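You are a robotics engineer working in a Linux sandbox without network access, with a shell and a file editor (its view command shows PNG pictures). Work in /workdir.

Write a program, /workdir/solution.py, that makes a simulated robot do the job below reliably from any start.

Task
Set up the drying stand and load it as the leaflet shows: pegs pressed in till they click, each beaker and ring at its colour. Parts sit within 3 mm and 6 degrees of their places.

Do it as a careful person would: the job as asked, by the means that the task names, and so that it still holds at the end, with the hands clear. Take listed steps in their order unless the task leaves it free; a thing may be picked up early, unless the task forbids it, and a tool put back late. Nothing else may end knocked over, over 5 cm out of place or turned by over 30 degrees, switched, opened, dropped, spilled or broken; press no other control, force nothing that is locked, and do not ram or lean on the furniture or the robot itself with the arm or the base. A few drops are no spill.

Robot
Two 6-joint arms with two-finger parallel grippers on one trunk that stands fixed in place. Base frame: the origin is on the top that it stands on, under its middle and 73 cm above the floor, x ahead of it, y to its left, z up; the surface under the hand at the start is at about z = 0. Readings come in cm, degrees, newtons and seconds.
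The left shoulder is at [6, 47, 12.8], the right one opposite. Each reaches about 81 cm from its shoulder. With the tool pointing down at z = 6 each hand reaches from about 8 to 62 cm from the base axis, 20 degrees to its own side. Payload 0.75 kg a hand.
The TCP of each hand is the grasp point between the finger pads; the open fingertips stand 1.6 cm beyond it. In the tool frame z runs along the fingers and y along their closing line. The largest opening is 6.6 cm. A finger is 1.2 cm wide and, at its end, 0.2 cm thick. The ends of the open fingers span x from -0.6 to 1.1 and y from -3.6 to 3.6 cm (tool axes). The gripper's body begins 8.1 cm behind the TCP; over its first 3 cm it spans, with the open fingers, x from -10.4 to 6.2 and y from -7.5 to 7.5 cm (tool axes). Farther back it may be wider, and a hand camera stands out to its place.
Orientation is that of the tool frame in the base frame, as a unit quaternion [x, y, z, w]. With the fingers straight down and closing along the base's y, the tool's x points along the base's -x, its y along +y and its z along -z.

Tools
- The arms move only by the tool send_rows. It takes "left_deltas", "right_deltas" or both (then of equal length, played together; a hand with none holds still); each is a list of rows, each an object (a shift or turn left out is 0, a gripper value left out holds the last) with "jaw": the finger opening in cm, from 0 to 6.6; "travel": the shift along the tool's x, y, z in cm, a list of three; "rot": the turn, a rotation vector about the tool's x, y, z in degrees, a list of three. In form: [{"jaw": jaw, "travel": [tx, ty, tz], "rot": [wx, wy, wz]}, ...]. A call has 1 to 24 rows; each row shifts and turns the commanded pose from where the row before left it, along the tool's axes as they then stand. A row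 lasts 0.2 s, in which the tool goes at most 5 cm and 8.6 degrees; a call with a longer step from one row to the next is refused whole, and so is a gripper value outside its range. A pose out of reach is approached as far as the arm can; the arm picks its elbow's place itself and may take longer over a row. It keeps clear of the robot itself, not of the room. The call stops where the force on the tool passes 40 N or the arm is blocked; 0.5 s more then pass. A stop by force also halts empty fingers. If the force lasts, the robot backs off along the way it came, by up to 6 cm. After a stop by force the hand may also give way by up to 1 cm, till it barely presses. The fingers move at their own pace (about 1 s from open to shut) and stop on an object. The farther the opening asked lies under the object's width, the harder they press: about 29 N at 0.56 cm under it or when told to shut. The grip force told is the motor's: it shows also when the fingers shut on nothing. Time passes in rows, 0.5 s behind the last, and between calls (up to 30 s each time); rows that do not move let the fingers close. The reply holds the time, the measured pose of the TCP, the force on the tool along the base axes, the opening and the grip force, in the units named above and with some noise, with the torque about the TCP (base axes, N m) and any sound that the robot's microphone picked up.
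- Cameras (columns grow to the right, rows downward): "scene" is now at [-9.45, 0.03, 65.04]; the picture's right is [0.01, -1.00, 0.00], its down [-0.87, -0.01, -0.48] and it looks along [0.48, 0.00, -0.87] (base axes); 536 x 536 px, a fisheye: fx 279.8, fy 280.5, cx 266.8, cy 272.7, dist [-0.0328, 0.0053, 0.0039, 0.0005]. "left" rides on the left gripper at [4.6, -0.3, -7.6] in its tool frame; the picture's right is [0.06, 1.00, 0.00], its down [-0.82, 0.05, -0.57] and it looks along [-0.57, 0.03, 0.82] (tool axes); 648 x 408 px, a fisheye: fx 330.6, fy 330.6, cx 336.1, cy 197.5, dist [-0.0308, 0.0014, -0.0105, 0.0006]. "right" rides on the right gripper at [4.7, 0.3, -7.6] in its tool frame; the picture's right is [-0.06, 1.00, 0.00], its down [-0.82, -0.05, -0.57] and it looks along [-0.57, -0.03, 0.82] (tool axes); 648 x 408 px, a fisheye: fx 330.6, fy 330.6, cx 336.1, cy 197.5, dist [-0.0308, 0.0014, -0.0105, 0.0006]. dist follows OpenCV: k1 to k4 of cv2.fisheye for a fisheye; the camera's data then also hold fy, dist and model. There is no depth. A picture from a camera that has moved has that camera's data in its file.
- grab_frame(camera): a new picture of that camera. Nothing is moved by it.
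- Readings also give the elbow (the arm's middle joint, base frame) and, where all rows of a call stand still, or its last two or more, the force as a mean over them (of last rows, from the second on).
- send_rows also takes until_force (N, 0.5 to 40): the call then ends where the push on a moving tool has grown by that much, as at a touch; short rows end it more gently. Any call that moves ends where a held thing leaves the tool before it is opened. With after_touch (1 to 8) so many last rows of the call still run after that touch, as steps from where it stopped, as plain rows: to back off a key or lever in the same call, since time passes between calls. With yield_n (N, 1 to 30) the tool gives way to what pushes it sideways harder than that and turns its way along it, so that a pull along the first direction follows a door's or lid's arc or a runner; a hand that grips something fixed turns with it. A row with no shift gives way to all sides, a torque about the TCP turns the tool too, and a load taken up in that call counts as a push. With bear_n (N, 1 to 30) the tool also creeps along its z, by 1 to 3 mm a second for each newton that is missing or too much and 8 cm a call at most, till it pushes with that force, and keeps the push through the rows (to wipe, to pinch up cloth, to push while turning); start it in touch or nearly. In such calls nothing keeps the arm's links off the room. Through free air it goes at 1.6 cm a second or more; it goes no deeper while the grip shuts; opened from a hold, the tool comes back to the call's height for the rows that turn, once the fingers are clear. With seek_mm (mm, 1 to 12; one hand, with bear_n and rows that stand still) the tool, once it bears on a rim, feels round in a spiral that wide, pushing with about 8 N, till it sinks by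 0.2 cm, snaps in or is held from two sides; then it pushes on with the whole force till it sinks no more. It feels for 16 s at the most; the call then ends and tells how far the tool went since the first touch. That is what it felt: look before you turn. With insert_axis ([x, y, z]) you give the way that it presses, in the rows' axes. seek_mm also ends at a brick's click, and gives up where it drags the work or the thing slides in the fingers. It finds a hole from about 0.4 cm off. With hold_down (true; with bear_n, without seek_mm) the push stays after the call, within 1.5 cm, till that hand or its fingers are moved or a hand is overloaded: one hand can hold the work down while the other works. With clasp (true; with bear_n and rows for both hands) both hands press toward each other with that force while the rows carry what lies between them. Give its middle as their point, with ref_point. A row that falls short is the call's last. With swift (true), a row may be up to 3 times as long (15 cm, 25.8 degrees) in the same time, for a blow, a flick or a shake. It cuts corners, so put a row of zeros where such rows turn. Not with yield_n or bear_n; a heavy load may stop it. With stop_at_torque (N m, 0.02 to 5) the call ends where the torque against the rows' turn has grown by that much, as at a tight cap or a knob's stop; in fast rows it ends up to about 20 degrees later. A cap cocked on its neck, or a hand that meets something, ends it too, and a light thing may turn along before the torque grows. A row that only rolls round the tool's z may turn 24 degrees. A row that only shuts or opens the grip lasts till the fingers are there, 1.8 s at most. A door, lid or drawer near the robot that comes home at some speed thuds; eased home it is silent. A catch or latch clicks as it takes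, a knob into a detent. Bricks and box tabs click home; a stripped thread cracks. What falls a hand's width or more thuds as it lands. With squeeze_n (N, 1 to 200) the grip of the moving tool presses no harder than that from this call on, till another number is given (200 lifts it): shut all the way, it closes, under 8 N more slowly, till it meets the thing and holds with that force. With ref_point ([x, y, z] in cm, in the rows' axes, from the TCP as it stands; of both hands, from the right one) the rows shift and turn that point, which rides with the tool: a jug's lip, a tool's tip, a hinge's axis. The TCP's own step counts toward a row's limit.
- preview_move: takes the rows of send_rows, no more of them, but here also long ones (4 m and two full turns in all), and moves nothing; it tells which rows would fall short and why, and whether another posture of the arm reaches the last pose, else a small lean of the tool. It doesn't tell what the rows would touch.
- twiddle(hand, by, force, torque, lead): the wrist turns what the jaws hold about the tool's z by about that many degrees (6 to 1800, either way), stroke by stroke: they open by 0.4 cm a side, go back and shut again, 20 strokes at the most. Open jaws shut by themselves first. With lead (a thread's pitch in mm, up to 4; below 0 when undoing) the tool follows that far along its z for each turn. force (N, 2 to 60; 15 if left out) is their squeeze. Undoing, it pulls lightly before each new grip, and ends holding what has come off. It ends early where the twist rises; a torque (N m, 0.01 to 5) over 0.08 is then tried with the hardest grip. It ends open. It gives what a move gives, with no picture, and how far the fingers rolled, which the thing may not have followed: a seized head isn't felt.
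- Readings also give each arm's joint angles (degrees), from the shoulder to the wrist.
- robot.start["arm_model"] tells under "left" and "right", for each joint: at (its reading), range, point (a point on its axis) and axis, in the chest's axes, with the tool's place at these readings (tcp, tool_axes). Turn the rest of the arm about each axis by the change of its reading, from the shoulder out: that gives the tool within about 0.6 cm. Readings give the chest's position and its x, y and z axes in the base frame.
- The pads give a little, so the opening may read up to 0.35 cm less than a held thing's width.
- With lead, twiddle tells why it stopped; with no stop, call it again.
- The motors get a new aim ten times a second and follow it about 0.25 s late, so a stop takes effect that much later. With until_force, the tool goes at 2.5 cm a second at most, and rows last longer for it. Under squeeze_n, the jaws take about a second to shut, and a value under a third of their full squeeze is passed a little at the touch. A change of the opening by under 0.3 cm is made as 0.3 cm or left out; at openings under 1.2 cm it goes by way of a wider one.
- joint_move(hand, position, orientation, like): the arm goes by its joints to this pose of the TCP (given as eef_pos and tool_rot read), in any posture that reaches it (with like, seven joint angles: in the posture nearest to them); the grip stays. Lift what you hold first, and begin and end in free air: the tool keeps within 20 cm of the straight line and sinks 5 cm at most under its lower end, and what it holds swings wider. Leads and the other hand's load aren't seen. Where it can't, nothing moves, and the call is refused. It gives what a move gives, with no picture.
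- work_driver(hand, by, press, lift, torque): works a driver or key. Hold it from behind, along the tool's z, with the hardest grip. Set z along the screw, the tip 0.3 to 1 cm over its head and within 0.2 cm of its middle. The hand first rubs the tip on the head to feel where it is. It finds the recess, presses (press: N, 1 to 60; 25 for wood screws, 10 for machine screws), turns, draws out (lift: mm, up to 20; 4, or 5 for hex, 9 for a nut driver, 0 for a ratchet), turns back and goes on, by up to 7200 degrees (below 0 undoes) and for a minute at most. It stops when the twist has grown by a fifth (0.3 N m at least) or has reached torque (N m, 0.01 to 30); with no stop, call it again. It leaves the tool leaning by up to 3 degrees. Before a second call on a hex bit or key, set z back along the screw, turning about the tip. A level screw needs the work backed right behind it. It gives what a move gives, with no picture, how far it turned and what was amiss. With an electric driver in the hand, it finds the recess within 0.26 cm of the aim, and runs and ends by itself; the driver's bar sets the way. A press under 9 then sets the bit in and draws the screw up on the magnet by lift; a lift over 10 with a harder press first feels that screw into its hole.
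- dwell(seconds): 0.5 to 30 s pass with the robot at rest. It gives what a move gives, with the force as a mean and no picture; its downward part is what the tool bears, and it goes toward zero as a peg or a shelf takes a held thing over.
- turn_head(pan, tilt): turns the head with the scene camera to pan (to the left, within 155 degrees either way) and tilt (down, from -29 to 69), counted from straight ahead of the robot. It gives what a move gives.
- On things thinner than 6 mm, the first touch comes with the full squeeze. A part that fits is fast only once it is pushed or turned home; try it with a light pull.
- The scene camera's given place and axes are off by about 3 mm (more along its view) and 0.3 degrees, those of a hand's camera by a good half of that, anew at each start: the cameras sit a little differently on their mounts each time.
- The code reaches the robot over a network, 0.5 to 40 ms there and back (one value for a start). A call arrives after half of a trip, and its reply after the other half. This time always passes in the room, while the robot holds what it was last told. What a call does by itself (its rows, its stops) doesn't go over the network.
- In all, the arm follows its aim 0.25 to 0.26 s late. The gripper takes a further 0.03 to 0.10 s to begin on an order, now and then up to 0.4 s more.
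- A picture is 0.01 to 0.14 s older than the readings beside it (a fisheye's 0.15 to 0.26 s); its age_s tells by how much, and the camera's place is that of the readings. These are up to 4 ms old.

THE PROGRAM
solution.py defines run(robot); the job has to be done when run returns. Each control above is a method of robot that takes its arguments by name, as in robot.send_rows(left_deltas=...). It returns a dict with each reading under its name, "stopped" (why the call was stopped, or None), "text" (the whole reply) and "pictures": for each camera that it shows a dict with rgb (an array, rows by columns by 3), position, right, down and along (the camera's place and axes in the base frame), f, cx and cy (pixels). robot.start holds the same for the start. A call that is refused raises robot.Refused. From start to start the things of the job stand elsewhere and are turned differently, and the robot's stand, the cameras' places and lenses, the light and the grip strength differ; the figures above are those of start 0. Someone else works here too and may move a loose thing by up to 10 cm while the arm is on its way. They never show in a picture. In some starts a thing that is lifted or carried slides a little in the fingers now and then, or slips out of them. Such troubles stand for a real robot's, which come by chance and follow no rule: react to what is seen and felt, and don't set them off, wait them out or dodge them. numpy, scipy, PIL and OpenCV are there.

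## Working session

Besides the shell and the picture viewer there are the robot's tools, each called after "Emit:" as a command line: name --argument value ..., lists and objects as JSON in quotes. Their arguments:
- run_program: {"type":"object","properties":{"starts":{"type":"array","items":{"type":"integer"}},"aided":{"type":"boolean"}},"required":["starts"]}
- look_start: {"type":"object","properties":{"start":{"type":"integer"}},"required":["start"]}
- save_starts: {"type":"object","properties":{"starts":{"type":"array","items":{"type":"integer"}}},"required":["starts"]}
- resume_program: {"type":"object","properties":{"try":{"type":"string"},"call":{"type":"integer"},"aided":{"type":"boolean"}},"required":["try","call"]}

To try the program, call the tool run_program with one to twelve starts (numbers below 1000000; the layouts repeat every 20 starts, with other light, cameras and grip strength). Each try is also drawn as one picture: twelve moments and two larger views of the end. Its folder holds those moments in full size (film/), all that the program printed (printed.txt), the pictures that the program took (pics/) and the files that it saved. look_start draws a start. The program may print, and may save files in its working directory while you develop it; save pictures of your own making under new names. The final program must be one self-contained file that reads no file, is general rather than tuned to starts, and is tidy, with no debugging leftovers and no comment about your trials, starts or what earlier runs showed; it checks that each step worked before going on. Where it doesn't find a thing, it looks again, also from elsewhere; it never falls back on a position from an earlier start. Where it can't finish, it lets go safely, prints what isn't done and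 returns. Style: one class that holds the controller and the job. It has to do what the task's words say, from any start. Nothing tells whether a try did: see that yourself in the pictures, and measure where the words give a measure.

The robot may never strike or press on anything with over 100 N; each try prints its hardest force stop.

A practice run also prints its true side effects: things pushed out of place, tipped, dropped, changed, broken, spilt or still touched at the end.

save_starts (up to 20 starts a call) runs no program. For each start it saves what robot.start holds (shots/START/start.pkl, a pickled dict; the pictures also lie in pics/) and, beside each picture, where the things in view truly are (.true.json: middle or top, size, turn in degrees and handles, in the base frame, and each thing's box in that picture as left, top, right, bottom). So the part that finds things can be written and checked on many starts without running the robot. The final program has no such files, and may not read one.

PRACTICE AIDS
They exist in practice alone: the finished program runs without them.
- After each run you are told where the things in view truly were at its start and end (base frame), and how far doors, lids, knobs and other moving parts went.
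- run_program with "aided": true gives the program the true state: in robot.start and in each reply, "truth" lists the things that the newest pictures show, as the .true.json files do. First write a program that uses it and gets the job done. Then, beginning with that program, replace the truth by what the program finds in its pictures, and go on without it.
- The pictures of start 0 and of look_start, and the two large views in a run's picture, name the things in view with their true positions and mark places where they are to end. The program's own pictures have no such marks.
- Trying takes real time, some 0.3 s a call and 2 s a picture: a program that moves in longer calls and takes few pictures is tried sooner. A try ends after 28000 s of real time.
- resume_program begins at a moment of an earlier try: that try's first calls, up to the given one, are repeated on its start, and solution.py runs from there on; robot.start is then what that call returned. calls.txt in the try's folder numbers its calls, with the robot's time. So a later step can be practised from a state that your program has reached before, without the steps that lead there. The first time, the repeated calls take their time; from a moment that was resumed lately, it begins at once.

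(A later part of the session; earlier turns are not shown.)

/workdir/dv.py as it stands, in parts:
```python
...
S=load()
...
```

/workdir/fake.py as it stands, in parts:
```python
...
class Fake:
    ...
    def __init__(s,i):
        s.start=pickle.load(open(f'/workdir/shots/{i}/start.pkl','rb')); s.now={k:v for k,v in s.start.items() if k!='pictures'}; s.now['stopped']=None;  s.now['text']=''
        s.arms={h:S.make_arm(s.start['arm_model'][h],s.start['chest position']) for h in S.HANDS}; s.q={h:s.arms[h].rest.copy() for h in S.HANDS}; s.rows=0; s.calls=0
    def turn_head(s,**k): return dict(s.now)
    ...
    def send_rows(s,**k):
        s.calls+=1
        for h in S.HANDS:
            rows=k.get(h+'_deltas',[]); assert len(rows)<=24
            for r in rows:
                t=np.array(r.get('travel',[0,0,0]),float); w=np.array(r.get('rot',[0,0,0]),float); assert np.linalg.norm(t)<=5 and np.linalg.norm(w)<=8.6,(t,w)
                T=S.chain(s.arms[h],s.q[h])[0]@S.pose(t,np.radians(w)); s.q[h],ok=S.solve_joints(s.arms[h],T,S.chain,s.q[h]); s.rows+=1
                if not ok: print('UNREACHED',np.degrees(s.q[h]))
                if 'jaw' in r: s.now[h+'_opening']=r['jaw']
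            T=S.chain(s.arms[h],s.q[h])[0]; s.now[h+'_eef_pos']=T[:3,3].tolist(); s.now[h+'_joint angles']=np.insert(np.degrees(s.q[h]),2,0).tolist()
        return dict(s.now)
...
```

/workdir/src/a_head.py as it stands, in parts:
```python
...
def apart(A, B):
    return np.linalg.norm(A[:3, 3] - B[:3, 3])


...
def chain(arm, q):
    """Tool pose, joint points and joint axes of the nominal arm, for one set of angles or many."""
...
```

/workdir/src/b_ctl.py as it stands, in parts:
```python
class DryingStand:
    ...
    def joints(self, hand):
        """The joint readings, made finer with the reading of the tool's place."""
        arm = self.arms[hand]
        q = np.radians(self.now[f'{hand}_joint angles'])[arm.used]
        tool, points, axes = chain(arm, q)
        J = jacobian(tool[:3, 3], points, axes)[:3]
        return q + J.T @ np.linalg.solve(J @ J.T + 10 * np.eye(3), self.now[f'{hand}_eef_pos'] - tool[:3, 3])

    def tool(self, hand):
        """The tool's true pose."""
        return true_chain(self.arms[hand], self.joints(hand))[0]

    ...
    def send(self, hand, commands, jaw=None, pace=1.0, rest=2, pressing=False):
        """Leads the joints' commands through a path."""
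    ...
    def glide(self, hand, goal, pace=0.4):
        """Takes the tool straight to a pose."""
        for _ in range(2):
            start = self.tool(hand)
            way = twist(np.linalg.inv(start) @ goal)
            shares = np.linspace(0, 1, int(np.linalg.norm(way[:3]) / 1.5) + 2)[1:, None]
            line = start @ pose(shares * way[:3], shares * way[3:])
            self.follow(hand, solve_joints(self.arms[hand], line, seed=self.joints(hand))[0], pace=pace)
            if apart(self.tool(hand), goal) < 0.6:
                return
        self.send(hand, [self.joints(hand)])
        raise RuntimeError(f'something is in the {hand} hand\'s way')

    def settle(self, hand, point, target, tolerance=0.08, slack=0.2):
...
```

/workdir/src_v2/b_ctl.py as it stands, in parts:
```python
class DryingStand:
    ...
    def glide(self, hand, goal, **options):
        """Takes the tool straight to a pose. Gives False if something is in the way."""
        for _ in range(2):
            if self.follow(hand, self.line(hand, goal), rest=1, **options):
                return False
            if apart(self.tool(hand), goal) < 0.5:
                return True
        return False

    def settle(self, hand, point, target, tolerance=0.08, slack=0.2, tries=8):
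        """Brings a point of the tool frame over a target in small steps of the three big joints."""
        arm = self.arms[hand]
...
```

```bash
        for part, socket in zip([part for part in self.parts if part.pose is None], SOCKETS):
            part.pose = self.peg_tray.pose @ pose(socket)
        places = np.array([part.pose[:3, 3] for part in coloured]) * [1, 1, 0]
        long_way = np.linalg.svd(places - places.mean(0))[2][0]
        self.beaker_tray.pose = pose(places.mean(0), np.arctan2(long_way[1], long_way[0]) * UP)
        fit = self.measure(view, self.beaker_tray, ON_LEVEL, reaches=(4, 2, 2))
        if fit.share > 0.5:
            self.beaker_tray.pose = fit.pose

    def study_stand(self, hand):
        """Looks at the empty stand from several sides, and learns from that how the arm truly stands."""
        arm, sightings, misfits = self.arms[hand], [], []
        for along, distance, swing, tilt in CALIBRATION_VIEWS:
            margin = 5 if len(sightings) < 2 else 3
            goal = self.viewpoint(hand, carry(self.stand.pose, np.array([along, 0, SLAB_TOP]))[0], distance, swing, tilt, margin)
            if goal is None:
                continue
            self.travel(hand, goal, margin=margin)
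            view = self.look(hand)
            poses = pose_grid(self.stand.pose[:3, 3], 9, 0.5, heading(self.stand.pose) + np.radians(np.arange(-20, 21, 2.5)))
            fit = self.measure(view, self.stand, (2, 2, 2, 0.1, 0.1, 0.1), poses, 1, WIDE)
            print(hand, 'calib %.2f' % fit.share, fit.count, None if fit.pose is None else twist(np.linalg.inv(self.stand.pose) @ fit.pose) * [10, 10, 10, 57, 57, 57])  # dbg
            if fit.share < 0.65 or fit.count < 80:
                continue
            if len(sightings) >= 2 and apart(fit.pose, self.stand.pose) > 2:
                return False
            sightings.append(SimpleNamespace(q=view.q, read=view.read, information=fit.information,
                                             stand=np.linalg.inv(view.pose) @ fit.pose))
            misfits = calibrate(arm, sightings, self.stand.pose)
            view.pose = true_camera(arm, view.q, view.read)
            self.balance(view)
        print(misfits, arm.errors / ERROR_SPREAD)  # dbg
        return np.sum(np.less(misfits, 6)) >= 5

    def calibrate_arm(self, hand):
        """Studies the stand till that has gone well while the stand stayed where it was."""
        for _ in range(4):
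            self.make_room(hand)
            studied = self.study_stand(hand)
            self.park(hand)
            fit = self.measure(self.look('scene'), self.stand, ON_LEVEL, reaches=(4, 2, 2))
            print('   stand again %.2f' % fit.share, fit.count, twist(np.linalg.inv(self.stand.pose) @ fit.pose) * [10, 10, 10, 57, 57, 57])  # dbg
            if studied and fit.share > 0.65 and apart(fit.pose, self.stand.pose) < 0.3:
                return
            self.arms[hand].errors = np.zeros(len(ERROR_SPREAD))
            self.survey()
        raise RuntimeError(f'the {hand} arm could not be calibrated')

    # ------------------------------------------------------------ planning

    def stances(self, hand, part, seat, holds):
        """For each way to hold a part, the best tool pose that has it at a seat, and the cost of that pose."""
        arm = self.arms[hand]
        spins = pose(turn=np.outer(np.radians(np.arange(0, 360, 10)), UP))
        tools = seat @ spins @ np.linalg.inv(holds)[:, None]
        costs = 0
        for goals in (raised(tools, part.grasp.entry + 1.5), tools @ pose(RETREAT), tools):
            q, reached = solve_joints(arm, goals)
            costs = costs + (strain(arm, q, reached) + np.maximum(1 - q[..., 2] / np.radians(55), 0) * 2) * 0.67
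        costs += np.abs(q[..., 3]) + 0.2 * np.abs(q[..., 5])
        able = np.isfinite(costs)
        if able.any():
            shape = gripper_points(part.grasp.opening)
            shape = np.vstack([shape, shape[::3] + RETREAT / 2, shape[1::3] + RETREAT])
            room = self.clearance(carry(tools[able], shape), ignore=part, skim=5)
            costs[able] += np.where(room > 0.45, 4 * np.maximum(1.5 - room, 0) ** 2, np.inf)
        best = np.arange(len(holds)), costs.argmin(1)
        return tools[best], costs[best]

    def plan(self, part, start, seat):
        """The best hand and tool pose to take a part with at one pose so as to bring it to another."""
        grasp, plans = part.grasp, [SimpleNamespace(cost=np.inf)]
        holds = np.linalg.inv(pose(grasp.height * UP) @ leaning(np.array(grasp.tilts)) @ pose(-PAD - grasp.depth * UP))
        for hand in HANDS:
            tools, taking = self.stances(hand, part, start, holds)
            if np.isfinite(taking).any():
                costs = taking + self.stances(hand, part, seat, holds)[1] + np.abs(np.subtract(grasp.tilts, grasp.tilts[0])) / 20
                plans += [SimpleNamespace(hand=hand, tool=tool, cost=cost, tilt=tilt) for tool, cost, tilt in zip(tools, costs, grasp.tilts)]
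        return min(plans, key=lambda plan: plan.cost)

    def free_spots(self, part, near):
        """Upright poses on the bare table with room all round, the nearest to a point first."""
        spots = box(np.arange(12, 45, 3), np.arange(-30, 31, 3), [0])
        spots = spots[self.clearance(spots[:, None] + 0.3 * UP, ignore=part, skim=100) > 5.5]
        return pose(spots[np.argsort(np.linalg.norm(spots - near, axis=1))])

    def stopover(self, part, seat, direct):
        """A place on the table by way of which a part gets to its seat more easily than directly, or None."""
        if direct < 6 or 'peg' in part.kind:
            return None
        spots = self.free_spots(part, np.array([22, 0, 0]))[:16:2]
        costs = [self.plan(part, part.pose, spot).cost + self.plan(part, spot, seat).cost + 3 for spot in spots]
        print('   stopover', direct, np.array(costs))  # dbg
        return spots[np.argmin(costs)] if min(costs, default=np.inf) < direct else None

    # ------------------------------------------------------------ handling

    def seat(self, part):
        return self.stand.pose @ part.place

    def seated(self, part):
        """Whether a part sits in its place, with some margin on what the task allows."""
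        if part.pose is None or self.holder(part):
            return False
        if 'peg' in part.kind:
            return part.clicked
        miss = np.linalg.inv(self.seat(part)) @ part.pose
        middle = carry(miss, part.profile[-1, 1] / 2 * UP)[0]
        return np.hypot(*middle[:2]) < 0.22 and abs(miss[2, 3]) < 0.35 and lean(miss) < 4

    def pick(self, part, plan):
        """Grips a part as planned."""
        hand, arm, grasp = plan.hand, self.arms[plan.hand], part.grasp
        print('PICK', part.name, plan.hand, plan.tilt, '%.1f' % plan.cost)  # dbg
        self.make_room(hand)
        before = part.pose
        self.travel(hand, solve_joints(arm, plan.tool @ pose(RETREAT))[0], jaw=grasp.opening)
        if not self.sight(self.look(hand), part):
            self.find(part, before[:3, 3])
            raise RuntimeError(f'the {part.name} was not where it had been')
        if apart(part.pose, before) > 1:
            raise RuntimeError(f'the {part.name} has shifted')
        tool, point = part.pose @ np.linalg.inv(before) @ plan.tool, PAD + grasp.depth * UP
        self.glide(hand, tool)
        self.settle(hand, point, carry(tool, point)[0], 0.12)
        self.grip(hand, 0, grasp.squeeze)
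        print('   gripped', self.opening(hand), self.now[f'{hand}_finger_force'])  # dbg
        if abs(self.opening(hand) - grasp.width) > 0.55:
            raise RuntimeError(f'the fingers missed the {part.name}')
        arm.load, arm.hold = part, np.linalg.inv(self.tool(hand)) @ part.pose

    def aim(self, hand, seat):
        """The tool pose that has the held part at a seat, with the least turn."""
        arm = self.arms[hand]
        spin = np.linalg.inv(seat) @ self.tool(hand) @ arm.hold
        return seat @ pose(turn=heading(spin) * UP) @ np.linalg.inv(arm.hold)

    def carry_over(self, hand, seat):
        """Lifts the held part and brings it over a seat."""
        arm = self.arms[hand]
        part, height = arm.load, arm.load.grasp.entry + 1.5
        rise = self.height_under(part.pose[None, :3, 3])[0] + height - part.pose[2, 3]
        if rise > 0.5:
            self.glide(hand, raised(self.tool(hand), rise), 0.3)
        self.check_hold(hand, self.look(hand))
        tools, costs = self.stances(hand, part, seat, arm.hold[None])
        if not np.isfinite(costs[0]):
            self.set_aside(hand)
            raise RuntimeError(f'the {part.name} lay badly in the fingers')
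        self.travel(hand, solve_joints(arm, raised(tools[0], height))[0])

    def line_up(self, hand):
        """Measures the held part and the stand in one picture. Gives the part's seat."""
        part, before, view = self.arms[hand].load, self.stand.pose, self.look(hand)
        self.check_hold(hand, view)
        if self.sight(view, self.stand) is False and not self.search(view, self.stand, before[:3, 3]):
            self.inspect(hand, before[:3, 3] + 8 * UP)
            raise RuntimeError('the stand was not where it had been')
        if apart(self.stand.pose @ part.place, before @ part.place) > 1:
            raise RuntimeError('the stand has shifted')
        return self.seat(part)

    def hover(self, hand, seat, height, slack=0.2):
        """Brings the held part's foot exactly over a seat, as if the part stood that high over it."""
        arm = self.arms[hand]
        foot, goal = arm.load.profile[0, 1] * UP, raised(self.aim(hand, seat), height)
        if apart(self.tool(hand), goal) > 0.5:
            self.glide(hand, goal, 0.3)
        self.settle(hand, carry(arm.hold, foot)[0], carry(raised(seat, height), foot)[0], slack=slack)

    def report(self, label, hand, look=True):  # dbg
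        arm = self.arms[hand]  # dbg
        part, seat = arm.load, self.seat(arm.load)  # dbg
        print('  ', label, 'read', twist(np.linalg.inv(seat) @ part.pose)[:3] * 10, 'lean', (np.linalg.inv(seat) @ part.pose)[:2, 2] * 57, 'e', np.degrees(arm.command - self.joints(hand)), self.now[f'{hand}_ft_force'])  # dbg
        if look:  # dbg
            view = self.look(hand)  # dbg
            fit, stand = self.measure(view, part, IN_HAND), self.measure(view, self.stand, NEAR_LEVEL)  # dbg
            seen = np.linalg.inv(stand.pose @ part.place) @ fit.pose  # dbg
            print('  ', label, 'SEEN %.2f' % fit.share, seen[:3, 3] * 10, 'lean', seen[:2, 2] * 57, 'slip', twist(np.linalg.inv(part.pose) @ fit.pose) * [10, 10, 10, 57, 57, 57])  # dbg

    def press(self, hand, seat):
        """Feeds the held peg into its hole, then pushes it straight down, harder and harder, till it clicks.

        Each joint is led by what it yields under the push, and trimmed so that the peg stays upright."""
        arm, home = self.arms[hand], self.aim(hand, seat)
        peg, trim, force, feeds = arm.load, np.zeros(6), 1.0, 0
        while force < 36 and feeds < 6 and not peg.clicked and not self.now['stopped']:
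            q = self.joints(hand)
            tool, points, axes = true_chain(arm, q)
            height = tool[2, 3] - home[2, 3]
            force, feeds = (force + 3, feeds) if height < 0.85 else (force + 0.4, feeds + 1)
            goal = solve_joints(arm, raised(home, max(height, 0)), seed=q)[0]
            torque = -force * jacobian(peg.pose[:3, 3], points, axes)[2]
            trim += (goal - q) * [0.7, 0, 0.7, 0.7, 0.7, 0]
            self.send(hand, [goal + trim + torque / STIFFNESS + PLAY * [0, 0.8, 0, 0, 0, 0]], pressing=True)
            print('   F %.1f' % force, 'goal-q', np.degrees(goal - self.joints(hand)), 'trim', np.degrees(trim))  # dbg
            peg.clicked = 'click' in self.now['text']
            self.report('press', hand, DEBUG_LOOK)  # dbg
        self.send(hand, [self.joints(hand)])
        self.report('eased', hand, DEBUG_LOOK)  # dbg
        if feeds >= 6:
            raise RuntimeError('the peg missed its hole')

    def release(self, hand):
        """Opens the fingers and draws back to where the hand camera sees what they held."""
        arm = self.arms[hand]
        self.grip(hand, arm.load.grasp.opening)
        arm.load = None
        self.glide(hand, self.tool(hand) @ pose(RETREAT))

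    def put(self, hand):
        """Brings the held part into its place on the stand, lets go and measures where it sits."""
        part = self.arms[hand].load
        if apart(part.pose, self.seat(part)) > 0.8:
            self.carry_over(hand, self.seat(part))
            seat = self.line_up(hand)
            if part.kind in ('beaker', 'ring'):
                self.glide(hand, raised(self.aim(hand, seat), part.grasp.entry + 0.5))
            else:
                self.hover(hand, seat, part.grasp.entry + 0.35)
                seat = self.line_up(hand)
                self.hover(hand, seat, part.grasp.entry + 0.3)
        else:
            seat = self.line_up(hand)
        if 'peg' in part.kind:
            self.report('over', hand, False)  # dbg
            self.press(hand, seat)
        else:
            self.glide(hand, raised(self.aim(hand, seat), 0.5), 0.3)
            seat = self.line_up(hand)
            self.hover(hand, seat, 0.1, slack=0.12)
            self.report('before', hand, False)  # dbg
        self.release(hand)
        view = self.look(hand)
        self.sight(view, self.stand)
        seen = self.sight(view, part)
        print('   PLACED', part.name, seen, part.clicked, twist(np.linalg.inv(self.seat(part)) @ part.pose)[:3] * 10, 'lean %.1f' % lean(part.pose))  # dbg
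        if part.clicked:
            part.pose = self.seat(part)
        elif not seen:
            self.find(part, part.pose[:3, 3])

    def set_down(self, hand, spot):
        """Stands the held part on the table."""
        self.carry_over(hand, spot)
        self.check_hold(hand, self.look(hand))
        self.hover(hand, spot, 0.1, slack=0.12)
        self.release(hand)

    def set_aside(self, hand):
        """Lays the held part down on a free spot, whichever way it lies in the fingers."""
        part = self.arms[hand].load
        for spot in self.free_spots(part, part.pose[:3, 3] * [1, 1, 0]):
            tool = self.tool(hand)
            points = np.vstack([carry(part.pose, body_points(part)), carry(tool, gripper_points(part.grasp.opening))])
            tool = pose(spot[:3, 3] - np.r_[part.pose[:2, 3], points[:, 2].min() - 0.2]) @ tool
            q, reached = solve_joints(self.arms[hand], raised(tool, 3))
            if reached and self.clearance(carry(tool, gripper_points(part.grasp.opening)), skim=5) > 0.5:
                self.travel(hand, q)
                self.glide(hand, tool)
                break
        self.release(hand)

    def recover(self):
        """After a setback: frees the hands, and seeks a part that has slipped out of one."""
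        for hand, arm in self.arms.items():
            part = arm.load
            if part:
                self.send(hand, [], rest=5)
                if self.opening(hand) < part.grasp.width - 0.8:
                    arm.load = None
                    self.find(part, part.pose[:3, 3])
            elif self.clearance(carry(self.tool(hand), gripper_points(self.opening(hand)))) < 0.8:
                self.grip(hand, min(self.opening(hand) + 2.5, FULL_OPENING))
                self.glide(hand, self.tool(hand) @ pose(RETREAT))

    # ------------------------------------------------------------ the job

    def advance(self, part):
        """Takes a part one move nearer to its place."""
        if not self.holder(part):
            plan = self.plan(part, part.pose, self.seat(part))
            spot = self.stopover(part, self.seat(part), plan.cost)
            if spot is not None:
                plan = self.plan(part, part.pose, spot)
            if not np.isfinite(plan.cost):
                self.find(part, part.pose[:3, 3])
                raise RuntimeError(f'no hand can take the {part.name} as it lies')
            self.pick(part, plan)
            if spot is not None:
                return self.set_down(plan.hand, spot)
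        self.put(self.holder(part))

    def bring(self, part):
        """Works at a part till it sits in its place."""
        for _ in range(8):
            if self.seated(part) or part.pose is None:
                break
            try:
                self.advance(part)
            except RuntimeError as setback:
                print(f'Setback: {setback}')
                self.recover()
        if not self.seated(part):
            raise RuntimeError(f'the {part.name} could not be brought to its place')

    def load(self, kind, places):
        """Brings the parts of a kind to their places, the one farthest from their tray first."""
        parts = [part for part in self.parts if part.kind == kind]
        places = {colour: pose((x, y, SLAB_TOP)) for colour, (x, y) in places.items()}
        for colour in sorted(places, key=lambda colour: -apart(self.stand.pose @ places[colour], parts[0].pose)):
            fitting = [part for part in parts if part.place is None and part.name in (kind, f'{colour} {kind}')]
            if len(fitting) > 1:
                fitting.sort(key=lambda part: self.plan(part, part.pose, self.stand.pose @ places[colour]).cost)
            fitting[0].place = places[colour]
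            self.bring(fitting[0])
E
python3 - <<'E'
h=open('/workdir/src/a_head.py').read()
h=h.replace("""# ---------------------------------------------------------------- models of the things
""",'''def strain(arm, q, reached):
    """A cost for postures near the arm's limits, endless beyond them."""
    lowest = np.maximum(arm.limits[:, 0], np.radians([-180, -180, 22, -120, 12, -180]))
    room = np.degrees(np.minimum(q - lowest, arm.limits[:, 1] - q)).min(-1)
    return np.where(reached & (room > 3), np.maximum(1 - room / 20, 0) ** 2 * 4, np.inf)


# ---------------------------------------------------------------- models of the things
''')
h=h.replace("def tone_map(","def merit(fit):\n    return fit.share * np.sqrt(fit.count)\n\n\ndef tone_map(")
h=h.replace('''no two alike, with their scores."""''','''no two alike."""''')
h=h.replace("while len(found) < count and scores.max() > -1:","while len(found) < count and scores.max() > 0.2:").replace("found.append((poses[best], scores[best]))","found.append(poses[best])")
h=h.replace("HANDS = ('left', 'right')","DEBUG_LOOK = False  # dbg\nHANDS = ('left', 'right')")
open('/workdir/src/a_head.py','w').write(h)
d=open('/workdir/src/z_dev.py').read()
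d=d.replace("for name in ('pick', 'put'):","for name in ('advance', 'put'):").replace("if not l.startswith(('time', 'left', 'right', 'chest', 'head'))","if not l.startswith(('time', 'left', 'right', 'chest', 'head', 'stops so far'))")
open('/workdir/src/z_dev.py','w').write(d)
E
cat > exp_p.py <<'E'


DEBUG_LOOK = True


def EXPERIMENT(job, robot):
    job.survey()
    job.calibrate_arm('right')
    job.inspect('right', job.peg_tray.pose[:3, 3] + 3 * UP)
    job.load(*STEPS[0])
    job.park('right')
E
cat > t19.py <<'E'
from dv import *
import fake
r=fake.Fake(int(sys.argv[1])); job=S.DryingStand(r); job.survey()
S.DryingStand.measure=lambda s,view,thing,*a,**k: types.SimpleNamespace(pose=thing.pose,share=1.,count=100,size=100,information=np.eye(6)*1e4)
S.DryingStand.balance=lambda s,v:None
def grip(s,hand,jaw,squeeze=200):
    if jaw==0: jaw=min(s.resting(),key=lambda p:np.linalg.norm(S.carry(p.pose,p.grasp.height*S.UP)[0]-s.tool(hand)[:3,3])+('peg' in p.kind and p.clicked)*5).grasp.width
    s.now=s.robot.send_rows(**{hand+'_deltas':[{'jaw':jaw}]})
S.DryingStand.grip=grip
def press(s,hand,seat): s.glide(hand,s.aim(hand,seat)); s.arms[hand].load.clicked=True
if len(sys.argv)<3: S.DryingStand.press=press
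for h in S.HANDS: job.calibrate_arm(h)
job.inspect('right', job.peg_tray.pose[:3, 3] + 3 * S.UP)
for st in S.STEPS: job.load(*st)
print(r.calls,r.rows)
E
./build.sh dev exp_p.py && time python3 t19.py 6 | grep -v "settle\|sight\|hold" | cut -c1-200 | tail -60
```

```text
1277 solution.py
left calib 1.00 100 [ 0. -0.  0. -0. -0. -0.]
left calib 1.00 100 [ 0. -0.  0. -0. -0. -0.]
left calib 1.00 100 [ 0. -0.  0. -0. -0. -0.]
left calib 1.00 100 [ 0. -0.  0. -0. -0. -0.]
left calib 1.00 100 [ 0. -0.  0. -0. -0. -0.]
left calib 1.00 100 [ 0. -0.  0. -0. -0. -0.]
left calib 1.00 100 [ 0. -0.  0. -0. -0. -0.]
left calib 1.00 100 [ 0. -0.  0. -0. -0. -0.]
[0. 0. 0. 0. 0. 0. 0. 0.] [ 0. -0.  0. -0. -0.  0.  0.  0.  0. -0.  0.  0.  0.  0.  0. -0. -0.  0.  0.  0.  0. -0. -0. -0.]
   stand again 1.00 100 [ 0. -0.  0. -0. -0. -0.]
right calib 1.00 100 [ 0. -0.  0. -0. -0. -0.]
right calib 1.00 100 [ 0. -0.  0. -0. -0. -0.]
right calib 1.00 100 [ 0. -0.  0. -0. -0. -0.]
right calib 1.00 100 [ 0. -0.  0. -0. -0. -0.]
right calib 1.00 100 [ 0. -0.  0. -0. -0. -0.]
right calib 1.00 100 [ 0. -0.  0. -0. -0. -0.]
right calib 1.00 100 [ 0. -0.  0. -0. -0. -0.]
right calib 1.00 100 [ 0. -0.  0. -0. -0. -0.]
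[0. 0. 0. 0. 0. 0. 0. 0.] [-0.  0. -0. -0.  0. -0.  0. -0.  0. -0. -0.  0. -0. -0. -0.  0. -0. -0. -0. -0.  0. -0.  0. -0.]
   stand again 1.00 100 [ 0. -0.  0. -0. -0. -0.]
PICK long peg right 10 0.6
   gripped 1.2 0.1
   over read [ 0.19  0.07 16.08] lean [-0.03 -0.02] e [-0.2   0.69 -0.22 -0.17 -0.18  0.19] [-0.8, -0.1, 0.5]
   PLACED long peg True True [-2.08 -1.08 -2.68] lean 0.4
PICK long peg right 0 0.0
   gripped 1.2 0.1
   over read [ 1.44 -1.98 16.24] lean [-0.06 -0.05] e [-0.2  -0.2  -0.25 -0.19 -0.03  0.25] [-0.8, -0.1, 0.5]
   PLACED long peg True True [ 0.06 -0.01  4.04] lean 0.3
PICK long peg right 0 0.0
   gripped 1.2 0.1
   over read [-0.34 -0.27 14.93] lean [0.05 0.02] e [-0.19  0.67 -0.01  0.2   0.03 -0.08] [-0.8, -0.1, 0.5]
   PLACED long peg True True [-0.38 -0.32 -1.56] lean 0.0
PICK short peg right 0 0.3
   gripped 1.2 0.1
   over read [-0.39 -0.24 14.71] lean [ 0.11 -0.1 ] e [-0.14  0.7  -0.09  0.06  0.07 -0.  ] [-0.8, -0.1, 0.5]
   PLACED short peg True True [-0.09 -1.17 -1.78] lean 0.3
PICK short peg right 0 0.1
   gripped 1.2 0.1
   over read [-0.01  0.05 16.04] lean [-0. -0.] e [ 0.2  -0.7  -0.25  0.2   0.16 -0.14] [-0.8, -0.1, 0.5]
   PLACED short peg True True [-0.12 -0.01  0.09] lean 0.0
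PICK short peg right 0 0.1
   gripped 1.2 0.1
   over read [-0.06 -0.01 16.03] lean [0.03 0.01] e [-0.2   0.7   0.24 -0.12  0.16 -0.  ] [-0.8, -0.1, 0.5]
   PLACED short peg True True [ 1.21  0.75 -0.09] lean 0.4
PICK pink beaker left 10 0.0
Setback: something is in the left hand's way
PICK pink beaker left 10 0.0
Setback: something is in the left hand's way
PICK pink beaker left 10 0.0
Setback: something is in the left hand's way
PICK pink beaker left 10 0.0
Setback: something is in the left hand's way
PICK pink beaker left 10 0.0
Setback: something is in the left hand's way
PICK pink beaker left 10 0.0
Setback: something is in the left hand's way
PICK pink beaker left 10 0.0
Setback: something is in the left hand's way
PICK pink beaker left 10 0.0
Setback: something is in the left hand's wayTraceback (most recent call last):
  File "/workdir/t19.py", line 14, in <module>
    for st in S.STEPS: job.load(*st)
                       ~~~~~~~~^^^^^
  File "/workdir/v/sol.py", line 1198, in load
    self.bring(fitting[0])
    ~~~~~~~~~~^^^^^^^^^^^^
  File "/workdir/v/sol.py", line 1187, in bring
    raise RuntimeError(f'the {part.name} could not be brought to its place')
RuntimeError: the pink beaker could not be brought to its place

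real	0m17.667s
user	0m16.461s
sys	0m0.809s
```

```bash
cd /workdir && python3 - <<'E'
c=open('src/b_ctl.py').read()
c=c.replace("""            if apart(self.tool(hand), goal) < 0.6:
                return
        self.send(hand, [self.joints(hand)])
        raise RuntimeError(f'something is in the {hand} hand\\'s way')
""","""            if apart(self.tool(hand), goal) < 0.5:
                return
        if apart(self.tool(hand), goal) > 0.9:
            self.send(hand, [self.joints(hand)])
            raise RuntimeError(f'something is in the way of the {hand} hand')
""")
open('src/b_ctl.py','w').write(c)
f=open('fake.py').read()
f=f.replace("s.rows=0; s.calls=0","s.rows=0; s.calls=0; s.p={h:s.q[h].copy() for h in S.HANDS}")
f=f.replace("                if 'jaw' in r:","                s.p[h]=np.clip(s.p[h],s.q[h]-.85*S.PLAY,s.q[h]+.85*S.PLAY)\n                if 'jaw' in r:")
f=f.replace("T=S.chain(s.arms[h],s.q[h])[0]; s.now[h+'_eef_pos']=T[:3,3].tolist(); s.now[h+'_joint angles']=np.insert(np.degrees(s.q[h]),2,0).tolist()","T=S.chain(s.arms[h],s.p[h])[0]; s.now[h+'_eef_pos']=T[:3,3].tolist(); s.now[h+'_joint angles']=np.insert(np.degrees(s.p[h]),2,0).tolist()")
open('fake.py','w').write(f)
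E
./build.sh dev exp_p.py && time python3 t19.py 6 | grep -v "settle\|sight\|hold\|calib" | cut -c1-200 | tail -42
```

```text
1278 solution.py
   over read [-0.16  0.14 16.11] lean [ 0.02 -0.02] e [ 0.18  0.7   0.18 -0.13 -0.14  0.21] [-0.8, -0.1, 0.5]
   PLACED short peg True True [-0.17  0.13 -0.37] lean 0.0
PICK short peg right 0 0.1
   gripped 1.2 0.1
   over read [-0.03 -0.33 16.13] lean [-0.01  0.06] e [ 0.2   0.7   0.18 -0.07 -0.14 -0.23] [-0.8, -0.1, 0.5]
   PLACED short peg True True [-0.06 -0.31 -0.37] lean 0.1
PICK short peg right 0 0.1
   gripped 1.2 0.1
   over read [-0.22 -0.06 16.14] lean [ 0.02 -0.01] e [ 0.2   0.7   0.18  0.11 -0.14 -0.22] [-0.8, -0.1, 0.5]
   PLACED short peg True True [-0.24 -0.06 -0.35] lean 0.0
PICK pink beaker left 10 0.0
   gripped 4.5 0.1
   before read [ 0.19 -0.04  1.73] lean [-0.16 -0.23] e [ 0.14  0.7  -0.25  0.05 -0.14  0.15] [0.2, 0.5, 0.5]
   PLACED pink beaker True False [ 0.19 -0.04  1.73] lean 0.3
PICK yellow beaker left 10 0.4
   gripped 4.5 0.1
   before read [ 0.14 -0.02  1.92] lean [-0.05 -0.26] e [-0.2   0.7  -0.25  0.2  -0.14 -0.24] [0.2, 0.5, 0.5]
   PLACED yellow beaker True False [ 0.14 -0.02  1.92] lean 0.3
PICK blue beaker left 10 0.3
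   gripped 4.5 0.1
   before read [0.02 0.   1.94] lean [-0.01 -0.27] e [-0.2   0.7  -0.25  0.2  -0.14 -0.22] [0.2, 0.5, 0.5]
   PLACED blue beaker True False [0.02 0.   1.94] lean 0.3
   stopover inf [3.84 3.31 3.24 3.75 3.64 3.52 5.28 4.51]
PICK pink ring left 10 0.1
   gripped 4.5 0.1
PICK pink ring right 10 0.2
   gripped 4.5 0.1
   before read [ 0.02 -0.1   1.92] lean [0.29 0.16] e [ 0.2   0.7  -0.25  0.2  -0.13 -0.23] [-0.8, -0.1, 0.5]
   PLACED pink ring True False [ 0.02 -0.1   1.92] lean 0.3
PICK yellow ring left 0 4.2
   gripped 4.5 0.1
   before read [0.03 0.1  0.46] lean [-0.04 -0.02] e [ 0.15  0.68  0.18 -0.   -0.14  0.18] [0.2, 0.5, 0.5]
   PLACED yellow ring True False [0.03 0.1  0.46] lean 0.1
PICK blue ring left 0 2.1
   gripped 4.5 0.1
   before read [-0.13  0.    1.61] lean [-0.03 -0.23] e [ 0.14  0.7  -0.25  0.11 -0.14  0.17] [0.2, 0.5, 0.5]
   PLACED blue ring True False [-0.13  0.    1.61] lean 0.2
PICK brush right 45 3.3
   gripped 1.16 0.1
   before read [ 0.04 -0.1   1.96] lean [0.19 0.02] e [ 0.2   0.7  -0.25  0.14 -0.15 -0.17] [-0.8, -0.1, 0.5]
   PLACED brush True False [ 0.04 -0.1   1.96] lean 0.2
166 1202
real	0m30.446s
user	0m23.550s
sys	0m0.812s
```

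Emit:
run_program --starts '[3]' --aided true

```text
start 3: the program crashed; ended at 188 s after 220 calls; force stops 0; side effects: dr long0 is still touched; picture: runs/008_start3/film.png
truly, at the start (base frame, cm): stone drying stand base middle [28.9, 2.8, 2.7], turned 164.0 degrees; pink beaker middle [37.2, 22.5, 4.6], turned -94.0 degrees; pink beaker ring middle [29.3, 30.6, 1.5], turned -94.0 degrees; yellow beaker middle [38.1, 37.7, 4.6], turned -94.0 degrees; yellow beaker ring middle [28.8, 23.5, 1.5], turned -94.0 degrees; blue beaker middle [37.7, 30.1, 4.6], turned -94.0 degrees; blue beaker ring middle [29.7, 37.8, 1.5], turned -94.0 degrees; small green brush middle [26.4, -28.3, 6.8], turned -81.0 degrees; long drying peg middle [38.3, -19.9, 4.8], turned -81.0 degrees; short drying peg middle [32.3, -20.8, 3.6], turned -81.0 degrees; long drying peg middle [39.2, -26.4, 4.8], turned -81.0 degrees; short drying peg middle [33.3, -27.3, 3.6], turned -81.0 degrees; long drying peg middle [40.2, -32.8, 4.8], turned -81.0 degrees; short drying peg middle [34.3, -33.7, 3.6], turned -81.0 degrees; teal peg tray middle [33.3, -27.3, 1.7], turned -81.0 degrees; white beaker tray middle [33.5, 30.4, 0.7], turned -94.0 degrees
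truly, at the end (base frame, cm): stone drying stand base middle [28.9, 2.8, 2.7], turned 164.0 degrees; pink beaker middle [37.2, 22.5, 4.6], turned -94.0 degrees; pink beaker ring middle [29.3, 30.6, 1.5], turned -94.0 degrees; yellow beaker middle [38.1, 37.7, 4.6], turned -94.0 degrees; yellow beaker ring middle [28.8, 23.5, 1.5], turned -94.0 degrees; blue beaker middle [37.7, 30.1, 4.6], turned -94.0 degrees; blue beaker ring middle [29.7, 37.8, 1.5], turned -94.0 degrees; small green brush middle [26.3, -28.4, 6.8], turned -81.0 degrees; long drying peg middle [23.5, 1.1, 6.0], turned -56.0 degrees; short drying peg middle [32.3, -20.9, 3.6], turned -81.0 degrees; long drying peg middle [39.2, -26.4, 4.8], turned -81.0 degrees; short drying peg middle [33.3, -27.3, 3.6], turned -81.0 degrees; long drying peg middle [40.2, -32.8, 4.8], turned -81.0 degrees; short drying peg middle [34.2, -33.7, 3.6], turned -81.0 degrees; white beaker tray middle [33.5, 30.4, 0.7], turned -94.0 degrees; teal peg tray middle [33.3, -27.3, 1.7], turned -81.0 degrees
 0.02  0.1 ] trim [ 0.23  0.    0.46 -0.14 -0.44  0.  ]
   press read [-2.01  0.22 12.33] lean [ 0.14 -0.07] e [ 0.39  0.71  0.56  0.   -0.43  0.1 ] [1.6, 5.8, 10.0]
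[209 right]
   press SEEN 0.87 [-2.04  0.24 12.24] lean [0.09 0.42] slip [ 0.07 -0.05 -0.34  0.38  0.37  0.  ]
   F 2.2 goal-q [ 0.15  0.1  -0.17  0.14  0.3   0.1 ] trim [ 0.35  0.    0.48 -0.04 -0.49  0.  ]
   press read [-1.92 -0.46 12.32] lean [0.15 0.22] e [ 0.49  0.9   0.47  0.1  -0.2   0.09] [4.2, 9.1, 11.3]
[211 right]
   press SEEN 0.90 [-1.99  0.03 12.27] lean [ 0.61 -0.04] slip [ 0.29 -0.41 -0.03  0.12 -0.5   0.  ]
   F 2.6 goal-q [ 0.15  0.1  -0.17  0.14  0.3   0.09] trim [ 0.45  0.    0.36  0.06 -0.27  0.  ]
   press read [-1.92 -0.46 12.32] lean [0.15 0.22] e [0.59 0.95 0.38 0.2  0.02 0.09] [3.8, 8.6, 11.4]
[213 right]
   press SEEN 0.89 [-1.98 -0.01 12.2 ] lean [ 0.56 -0.1 ] slip [ 0.29 -0.42 -0.1   0.05 -0.5   0.  ]
   F 3.0 goal-q [ 0.16  0.09 -0.17  0.15  0.31  0.09] trim [ 0.55  0.    0.24  0.16 -0.06  0.  ]
   press read [-2.02 -0.49 12.22] lean [0.16 0.22] e [0.7  0.98 0.29 0.3  0.24 0.09] [1.7, 2.2, 7.4]
[215 right]
   press SEEN 0.89 [-1.97  0.06 12.3 ] lean [ 0.08 -0.96] slip [ 0.28 -0.54  0.02 -0.94 -0.69 -0.  ]
   F 3.4 goal-q [ 0.2   0.07 -0.11  0.06  0.26 -0.01] trim [0.66 0.   0.14 0.26 0.15 0.  ]
   press read [-2.05 -0.53 12.25] lean [0.07 0.21] e [ 0.85  1.01  0.27  0.32  0.39 -0.01] [1.1, -1.1, 6.0]
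[217 right]
   press SEEN 0.90 [-1.97  0.05 12.28] lean [ 0.61 -0.19] slip [ 0.27 -0.47 -0.    0.06 -0.64 -0.  ]
   eased read [-2.06 -0.54 12.15] lean [0.07 0.23] e [-0.    0.01 -0.04  0.    0.05  0.1 ] [-0.1, 0.0, 0.0]
[219 right]
   eased SEEN 0.89 [-1.99  0.02 12.18] lean [ 0.44 -0.13] slip [ 0.17 -0.54 -0.03 -0.02 -0.51  0.  ]
Setback: the peg missed its hole
Traceback (most recent call last):
  File "solution.py", line 1267, in run
    EXPERIMENT(job, robot)
    ~~~~~~~~~~^^^^^^^^^^^^
  File "solution.py", line 1277, in EXPERIMENT
    job.load(*STEPS[0])
    ~~~~~~~~^^^^^^^^^^^
  File "solution.py", line 1199, in load
    self.bring(fitting[0])
    ~~~~~~~~~~^^^^^^^^^^^^
  File "solution.py", line 1188, in bring
    raise RuntimeError(f'the {part.name} could not be brought to its place')
RuntimeError: the long peg could not be brought to its place
```

```bash
cd /workdir && grep -v "^\[[0-9]* right\]" runs/008_start3/printed.txt | sed -n 10,135p | cut -c1-190
```

```text
right calib 0.95 214 [-18.59   2.71  -0.41   1.23   5.61   3.61]
right calib 0.95 271 [-0.11  1.    0.32 -0.07 -0.05  0.14]
right calib 0.91 225 [ 0.2  -0.67 -1.01  0.12 -0.04 -0.19]
right calib 0.95 222 [-2.13  0.21  1.21 -0.07  0.26 -0.28]
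right calib 0.96 223 [-0.24  0.45 -0.67 -0.05  0.01 -0.25]
right calib 0.96 268 [ 0.42  0.38  0.7   0.08  0.1  -0.16]
right calib 0.93 228 [-0.32  0.1   0.67 -0.05 -0.12  0.15]
right calib 0.94 267 [-0.11 -0.03 -0.38  0.28  0.1   0.02]
[1.35 1.2  1.94 0.53 0.78 1.59 1.53 1.12] [-0.44 -0.12 -0.03  1.26  0.1   0.6   0.    0.11  0.07 -0.11 -0.11 -0.   -0.06 -0.73  0.44  0.32  0.02  0.05  0.28  0.18 -0.55  1.07  0.34 -0.  ]
[21 scene]
   stand again 0.92 138 [-0.02 -0.33  0.01 -0.    0.01 -0.04]
   sight peg tray 0.97 97 [-2.06 -0.73 -1.48  0.1   0.01  0.37]
   sight long peg 1.00 65 [ 0.39 -0.32  1.62 -0.04 -0.06 -0.  ]
   sight long peg 1.00 66 [ 0.08 -0.37  1.09  0.04  0.07 -0.  ]
   sight long peg 1.00 42 [-0.21 -0.46  0.71  0.36 -0.06 -0.  ]
   sight short peg 1.00 49 [-0.07  0.01  0.84  0.32 -0.23  0.  ]
   sight short peg 1.00 48 [-0.01 -0.14  0.79  0.08 -0.01 -0.  ]
   sight short peg 1.00 48 [-0.3  -0.22  0.59  0.24  0.06  0.  ]
   (state 23 )
PICK long peg right 0 0.2
   sight long peg 1.00 102 [-0.35 -0.18 -0.08  0.04  0.22  0.  ]
   settle [-1.76 -3.98  2.12]
   settle [-0.43 -0.76  5.01]
   settle [ 0.08 -0.37  4.02]
   settle [-0.02 -0.25  2.25]
   settle [0.99 0.55 0.96]
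   gripped 1.04 32.8
   (state 31 )
   hold long peg 0.91 74 [-0.18  0.17 -0.77  0.86  0.28  0.  ] 1.04
   hold long peg 0.91 75 [ 0.42  0.13 -0.05 -0.79 -0.17  0.  ] 1.04
   sight stand 0.91 170 [-0.04  0.06 -0.12 -0.15 -0.13 -0.03]
   settle [-0.43 -0.13  3.73]
   settle [0.17 0.13 2.27]
   settle [0.17 0.13 2.27]
   settle [0.3  0.38 1.97]
   hold long peg 0.89 74 [-0.32 -0.18  0.03  0.64  0.12  0.  ] 1.04
   sight stand 0.88 114 [ 0.13 -0.15 -0.11 -0.06  0.01 -0.02]
   settle [0.43 0.3  1.29]
   over read [ 0.44  0.4  14.71] lean [0.33 0.22] e [ 0.2  -0.7   0.25  0.2   0.11 -0.25] [3.8, 9.2, -4.6]
   F 1.4 goal-q [-0.01  0.37 -0.14  0.02  0.13 -0.16] trim [-0.13  0.   -0.41  0.23  0.35  0.  ]
   press read [ 0.01 -0.44 17.29] lean [0.04 0.35] e [-0.15  1.08 -0.45  0.25  0.47 -0.16] [-3.5, -12.2, -1.7]
   press SEEN 0.90 [ 0.05 -0.7  17.09] lean [0.14 0.52] slip [ 0.03  0.38 -0.29  0.21  0.09  0.  ]
   F 1.8 goal-q [ 0.05  0.21 -0.11  0.04  0.09 -0.15] trim [-0.14  0.   -0.72  0.24  0.73  0.  ]
   press read [-0.53 -0.16 18.59] lean [0.05 0.18] e [-0.1   0.97 -0.7   0.27  0.82 -0.15] [-3.8, -10.8, -2.1]
   press SEEN 0.88 [-0.59 -0.4  18.48] lean [0.18 0.3 ] slip [0.41 0.11 0.02 0.22 0.03 0.  ]
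   F 2.2 goal-q [ 0.06  0.16  0.11  0.04 -0.13 -0.15] trim [-0.11  0.   -0.9   0.27  0.94  0.  ]
   press read [-0.67 -0.27 20.59] lean [0.05 0.13] e [-0.05  0.97 -0.63  0.3   0.8  -0.15] [-3.0, -8.8, -2.9]
   press SEEN 0.89 [-0.57 -0.75 20.4 ] lean [0.35 0.58] slip [-0.07  0.18 -0.08  0.59  0.1  -0.  ]
   F 2.6 goal-q [ 0.06  0.07  0.71 -0.16 -0.88 -0.05] trim [-0.06  0.   -0.99  0.29  1.07  0.  ]
   press read [ 0.15 -0.15 24.86] lean [-0.16 -0.09] e [-0.01  0.92 -0.1   0.13  0.19 -0.05] [-3.6, -10.8, -2.1]
   press SEEN 0.90 [ 0.21 -0.4  24.69] lean [-0.06  0.12] slip [-0.07  0.13 -0.    0.26  0.11 -0.  ]
   F 3.0 goal-q [ 0.07 -0.1   0.18 -0.16 -0.49 -0.05] trim [-0.02  0.   -0.86  0.18  0.94  0.  ]
   press read [ 0.2   1.21 24.87] lean [-0.18 -0.41] e [ 0.04  0.79 -0.46  0.02  0.43 -0.05] [-2.5, -8.7, -2.7]
   press SEEN 0.88 [ 0.29  0.65 24.66] lean [-0.05 -0.14] slip [-0.02  0.12 -0.    0.31  0.1  -0.  ]
   F 3.4 goal-q [ 0.06 -0.12  0.45 -0.16 -0.51 -0.05] trim [ 0.03  0.   -0.74  0.07  0.6   0.  ]
   press read [ 0.17 -0.09 26.06] lean [-0.17 -0.17] e [ 0.08  0.81 -0.04 -0.1   0.07 -0.05] [-3.8, -11.0, -2.7]
   press SEEN 0.89 [ 0.24 -0.37 25.9 ] lean [-0.07 -0.09] slip [ 0.06  0.13 -0.08  0.16  0.03 -0.  ]
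   eased read [ 0.15 -0.45 26.56] lean [-0.16 -0.1 ] e [ 0.    0.01  0.08 -0.   -0.02 -0.  ] [-1.2, -4.2, -4.3]
   eased SEEN 0.91 [ 0.25 -0.72 26.52] lean [-0.27 -0.44] slip [ 0.08  0.11 -0.01 -0.3  -0.1   0.  ]
Setback: the peg missed its hole
   (state 55 )
   (state 55 )
   hold long peg 0.90 73 [ 0.09  0.12 -0.01  0.23  0.06 -0.  ] 1.04
   hold long peg 0.88 72 [ 0.12  0.41  0.07  0.18 -0.01 -0.  ] 1.04
   sight stand 0.89 154 [-0.41  0.2   0.21 -0.09 -0.    0.01]
   settle [-0.57 -2.57 -4.29]
   settle [-1.9  -1.23 -3.09]
   settle [-0.58  0.13 -1.19]
   hold long peg 0.90 74 [ 0.08 -0.53 -0.27 -0.06  0.05 -0.  ] 1.04
   sight stand 0.85 112 [ 0.29  0.12 -0.23  0.03 -0.02 -0.06]
   settle [-0.48  0.51 -1.62]
   over read [-0.58  0.37 17.62] lean [-0.1   0.39] e [0.2  0.69 0.25 0.13 0.2  0.01] [0.8, 3.3, 3.2]
   F 1.4 goal-q [-0.05  0.25 -0.16  0.07 -0.12 -0.04] trim [ 0.09  0.   -0.56 -0.09  0.51  0.  ]
   press read [ 0.24  0.85 19.08] lean [ 0.07 -0.03] e [ 0.04  0.97 -0.62 -0.02  0.38 -0.04] [-4.8, -14.7, -2.2]
   press SEEN 0.91 [ 0.45  0.56 18.96] lean [ 0.01 -0.18] slip [-0.27  0.38 -0.09 -0.13 -0.04 -0.  ]
   F 1.8 goal-q [-0.08 -0.09  0.36  0.07 -0.4  -0.04] trim [ 0.06  0.   -0.79 -0.04  0.59  0.  ]
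   press read [ 0.45 -0.16 20.09] lean [ 0.06 -0.14] e [-0.02  0.67 -0.3   0.02  0.18 -0.04] [-4.1, -14.4, -2.4]
   press SEEN 0.90 [ 0.36 -0.56 20.12] lean [ 0.16 -0.07] slip [-0.23  0.47  0.38  0.13 -0.04  0.  ]
   F 2.2 goal-q [-0.07 -0.14  0.24  0.07 -0.24 -0.04] trim [ 0.01  0.   -0.62  0.01  0.42  0.  ]
   press read [ 0.45 -0.16 20.09] lean [ 0.06 -0.14] e [-0.08  0.67 -0.23  0.07  0.17 -0.04] [-4.8, -15.8, -1.6]
   press SEEN 0.90 [ 0.35 -0.57 20.13] lean [ 0.13 -0.1 ] slip [-0.24  0.47  0.39  0.1  -0.03  0.  ]
   F 2.6 goal-q [-0.07 -0.17  0.26  0.07 -0.2  -0.04] trim [-0.05  0.   -0.46  0.05  0.26  0.  ]
   press read [ 0.4  -0.4  19.89] lean [ 0.06 -0.11] e [-0.13  0.68 -0.    0.12  0.05 -0.04] [-0.1, 0.2, 2.4]
   press SEEN 0.90 [ 0.35 -0.83 19.91] lean [0.18 0.19] slip [-0.23  0.51  0.36  0.32  0.1   0.  ]
   F 3.0 goal-q [-0.06 -0.14  0.13  0.07  0.1  -0.04] trim [-0.1   0.   -0.25  0.1   0.1   0.  ]
   press read [ 0.28 -0.96 19.28] lean [0.08 0.08] e [-0.17  0.75  0.09  0.17  0.18 -0.04] [1.0, 3.5, 4.1]
   press SEEN 0.89 [ 0.35 -1.26 19.27] lean [0.1  0.05] slip [-0.23  0.24  0.2  -0.01 -0.02 -0.  ]
   F 3.4 goal-q [-0.05 -0.17  0.2   0.08 -0.03 -0.04] trim [-0.14  0.   -0.11  0.15  0.1   0.  ]
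   press read [ 0.13 -0.75 18.78] lean [ 0.08 -0.  ] e [-0.2   0.77  0.33  0.22  0.05 -0.04] [-1.7, -2.1, 3.0]
   press SEEN 0.89 [ 0.34 -1.14 18.65] lean [0.26 0.13] slip [-0.38  0.27  0.14  0.22 -0.06  0.  ]
   eased read [ 0.19 -0.5  18.68] lean [ 0.07 -0.05] e [-0.    0.   -0.03 -0.   -0.03 -0.  ] [0.8, 3.0, -0.7]
   eased SEEN 0.89 [ 0.37 -0.88 18.67] lean [ 0.15 -0.04] slip [-0.41  0.25  0.18  0.08 -0.05  0.  ]
Setback: the peg missed its hole
   (state 77 )
   (state 77 )
   hold long peg 0.89 71 [-0.46  0.17  0.18  0.04 -0.02  0.  ] 1.04
   hold long peg 0.91 73 [ 0.4  -0.23  0.   -0.8  -0.65  0.  ] 1.04
   sight stand 0.90 163 [ 0.11 -0.06  0.11 -0.03  0.01  0.07]
   settle [ 0.63 -0.52 -1.69]
   settle [-1.28 -0.77 -1.21]
   settle [ 1.28 -0.59  1.14]
   settle [0.55 0.94 2.65]
   settle [-0.91  1.16  0.8 ]
   settle [-1.45 -0.2  -0.4 ]
   settle [-1.18  0.21 -0.3 ]
   hold long peg 0.90 72 [-0.15  0.29  0.14  0.74  0.64 -0.  ] 1.04
   sight stand 0.88 109 [-0.13 -0.4   0.15  0.08 -0.   -0.16]
   settle [ 0.62 -0.12 -0.76]
   over read [ 0.63  0.25 16.76] lean [-0.16  1.16] e [ 0.2   0.68  0.25 -0.02 -0.02 -0.05] [-1.7, -7.0, 0.9]
   F 1.4 goal-q [ 0.06  0.04  1.16  0.07 -1.34 -0.3 ] trim [ 0.03  0.   -1.43 -0.17  1.43  0.  ]
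   press read [-0.77 -0.42 23.12] lean [ 0.06 -0.15] e [ 0.08  0.75 -0.17 -0.1   0.08 -0.3 ] [-5.0, -15.7, -1.9]
   press SEEN 0.90 [-0.68 -0.83 23.18] lean [ 0.01 -0.37] slip [ 0.2  -0.02 -0.13 -0.19 -0.08  0.  ]
   F 1.8 goal-q [ 0.07 -0.19  0.58  0.07 -0.77 -0.29] trim [ 0.07  0.   -1.15 -0.12  1.2   0.  ]
   press read [-0.84  0.53 24.42] lean [ 0.05 -0.39] e [ 0.14  0.57 -0.44 -0.05  0.42 -0.29] [-2.4, -11.5, -2.2]
   press SEEN 0.89 [-0.62 -0.11 24.32] lean [ 0.16 -0.27] slip [-0.29  0.05 -0.29  0.21  0.01 -0.  ]
   F 2.2 goal-q [ 0.07 -0.24  0.42  0.07 -0.56 -0.29] trim [ 0.12  0.   -0.86 -0.07  0.81  0.  ]
   press read [-0.84  0.53 24.42] lean [ 0.05 -0.39] e [ 0.19  0.57 -0.28 -0.01  0.23 -0.29] [-3.4, -10.8, -2.7]
   press SEEN 0.89 [-0.61 -0.1  24.29] lean [ 0.15 -0.37] slip [-0.29  0.05 -0.29  0.13 -0.01  0.  ]
   F 2.6 goal-q [-0.12 -0.34  0.63  0.17 -0.55 -0.19] trim [ 0.18  0.   -0.56 -0.02  0.42  0.  ]
   press read [ 0.37 -0.49 24.59] lean [ 0.16 -0.27] e [ 0.05  0.51  0.25  0.15 -0.15 -0.19] [-4.0, -12.0, -0.9]
   press SEEN 0.90 [ 0.48 -0.94 24.55] lean [0.32 0.03] slip [-0.01 -0.1  -0.24  0.35  0.11 -0.  ]
   F 3.0 goal-q [-0.1  -0.34  0.61 -0.02 -0.52 -0.19] trim [ 0.09  0.   -0.14  0.1   0.05  0.  ]
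   press read [ 1.03 -0.59 24.65] lean [-0.03 -0.25] e [-0.02  0.55  0.69  0.07 -0.49 -0.19] [-1.6, -6.0, 1.1]
   press SEEN 0.89 [ 1.15 -0.98 24.62] lean [0.22 0.1 ] slip [ 0.2   0.07 -0.35  0.46  0.06 -0.  ]
   F 3.4 goal-q [-0.11 -0.31  0.12 -0.02  0.09 -0.19] trim [ 0.02  0.    0.28  0.08 -0.3   0.  ]
   press read [ 1.1  -0.67 22.44] lean [-0.02 -0.1 ] e [-0.1   0.63  0.65  0.06 -0.24 -0.19] [1.0, 2.4, 3.9]
```

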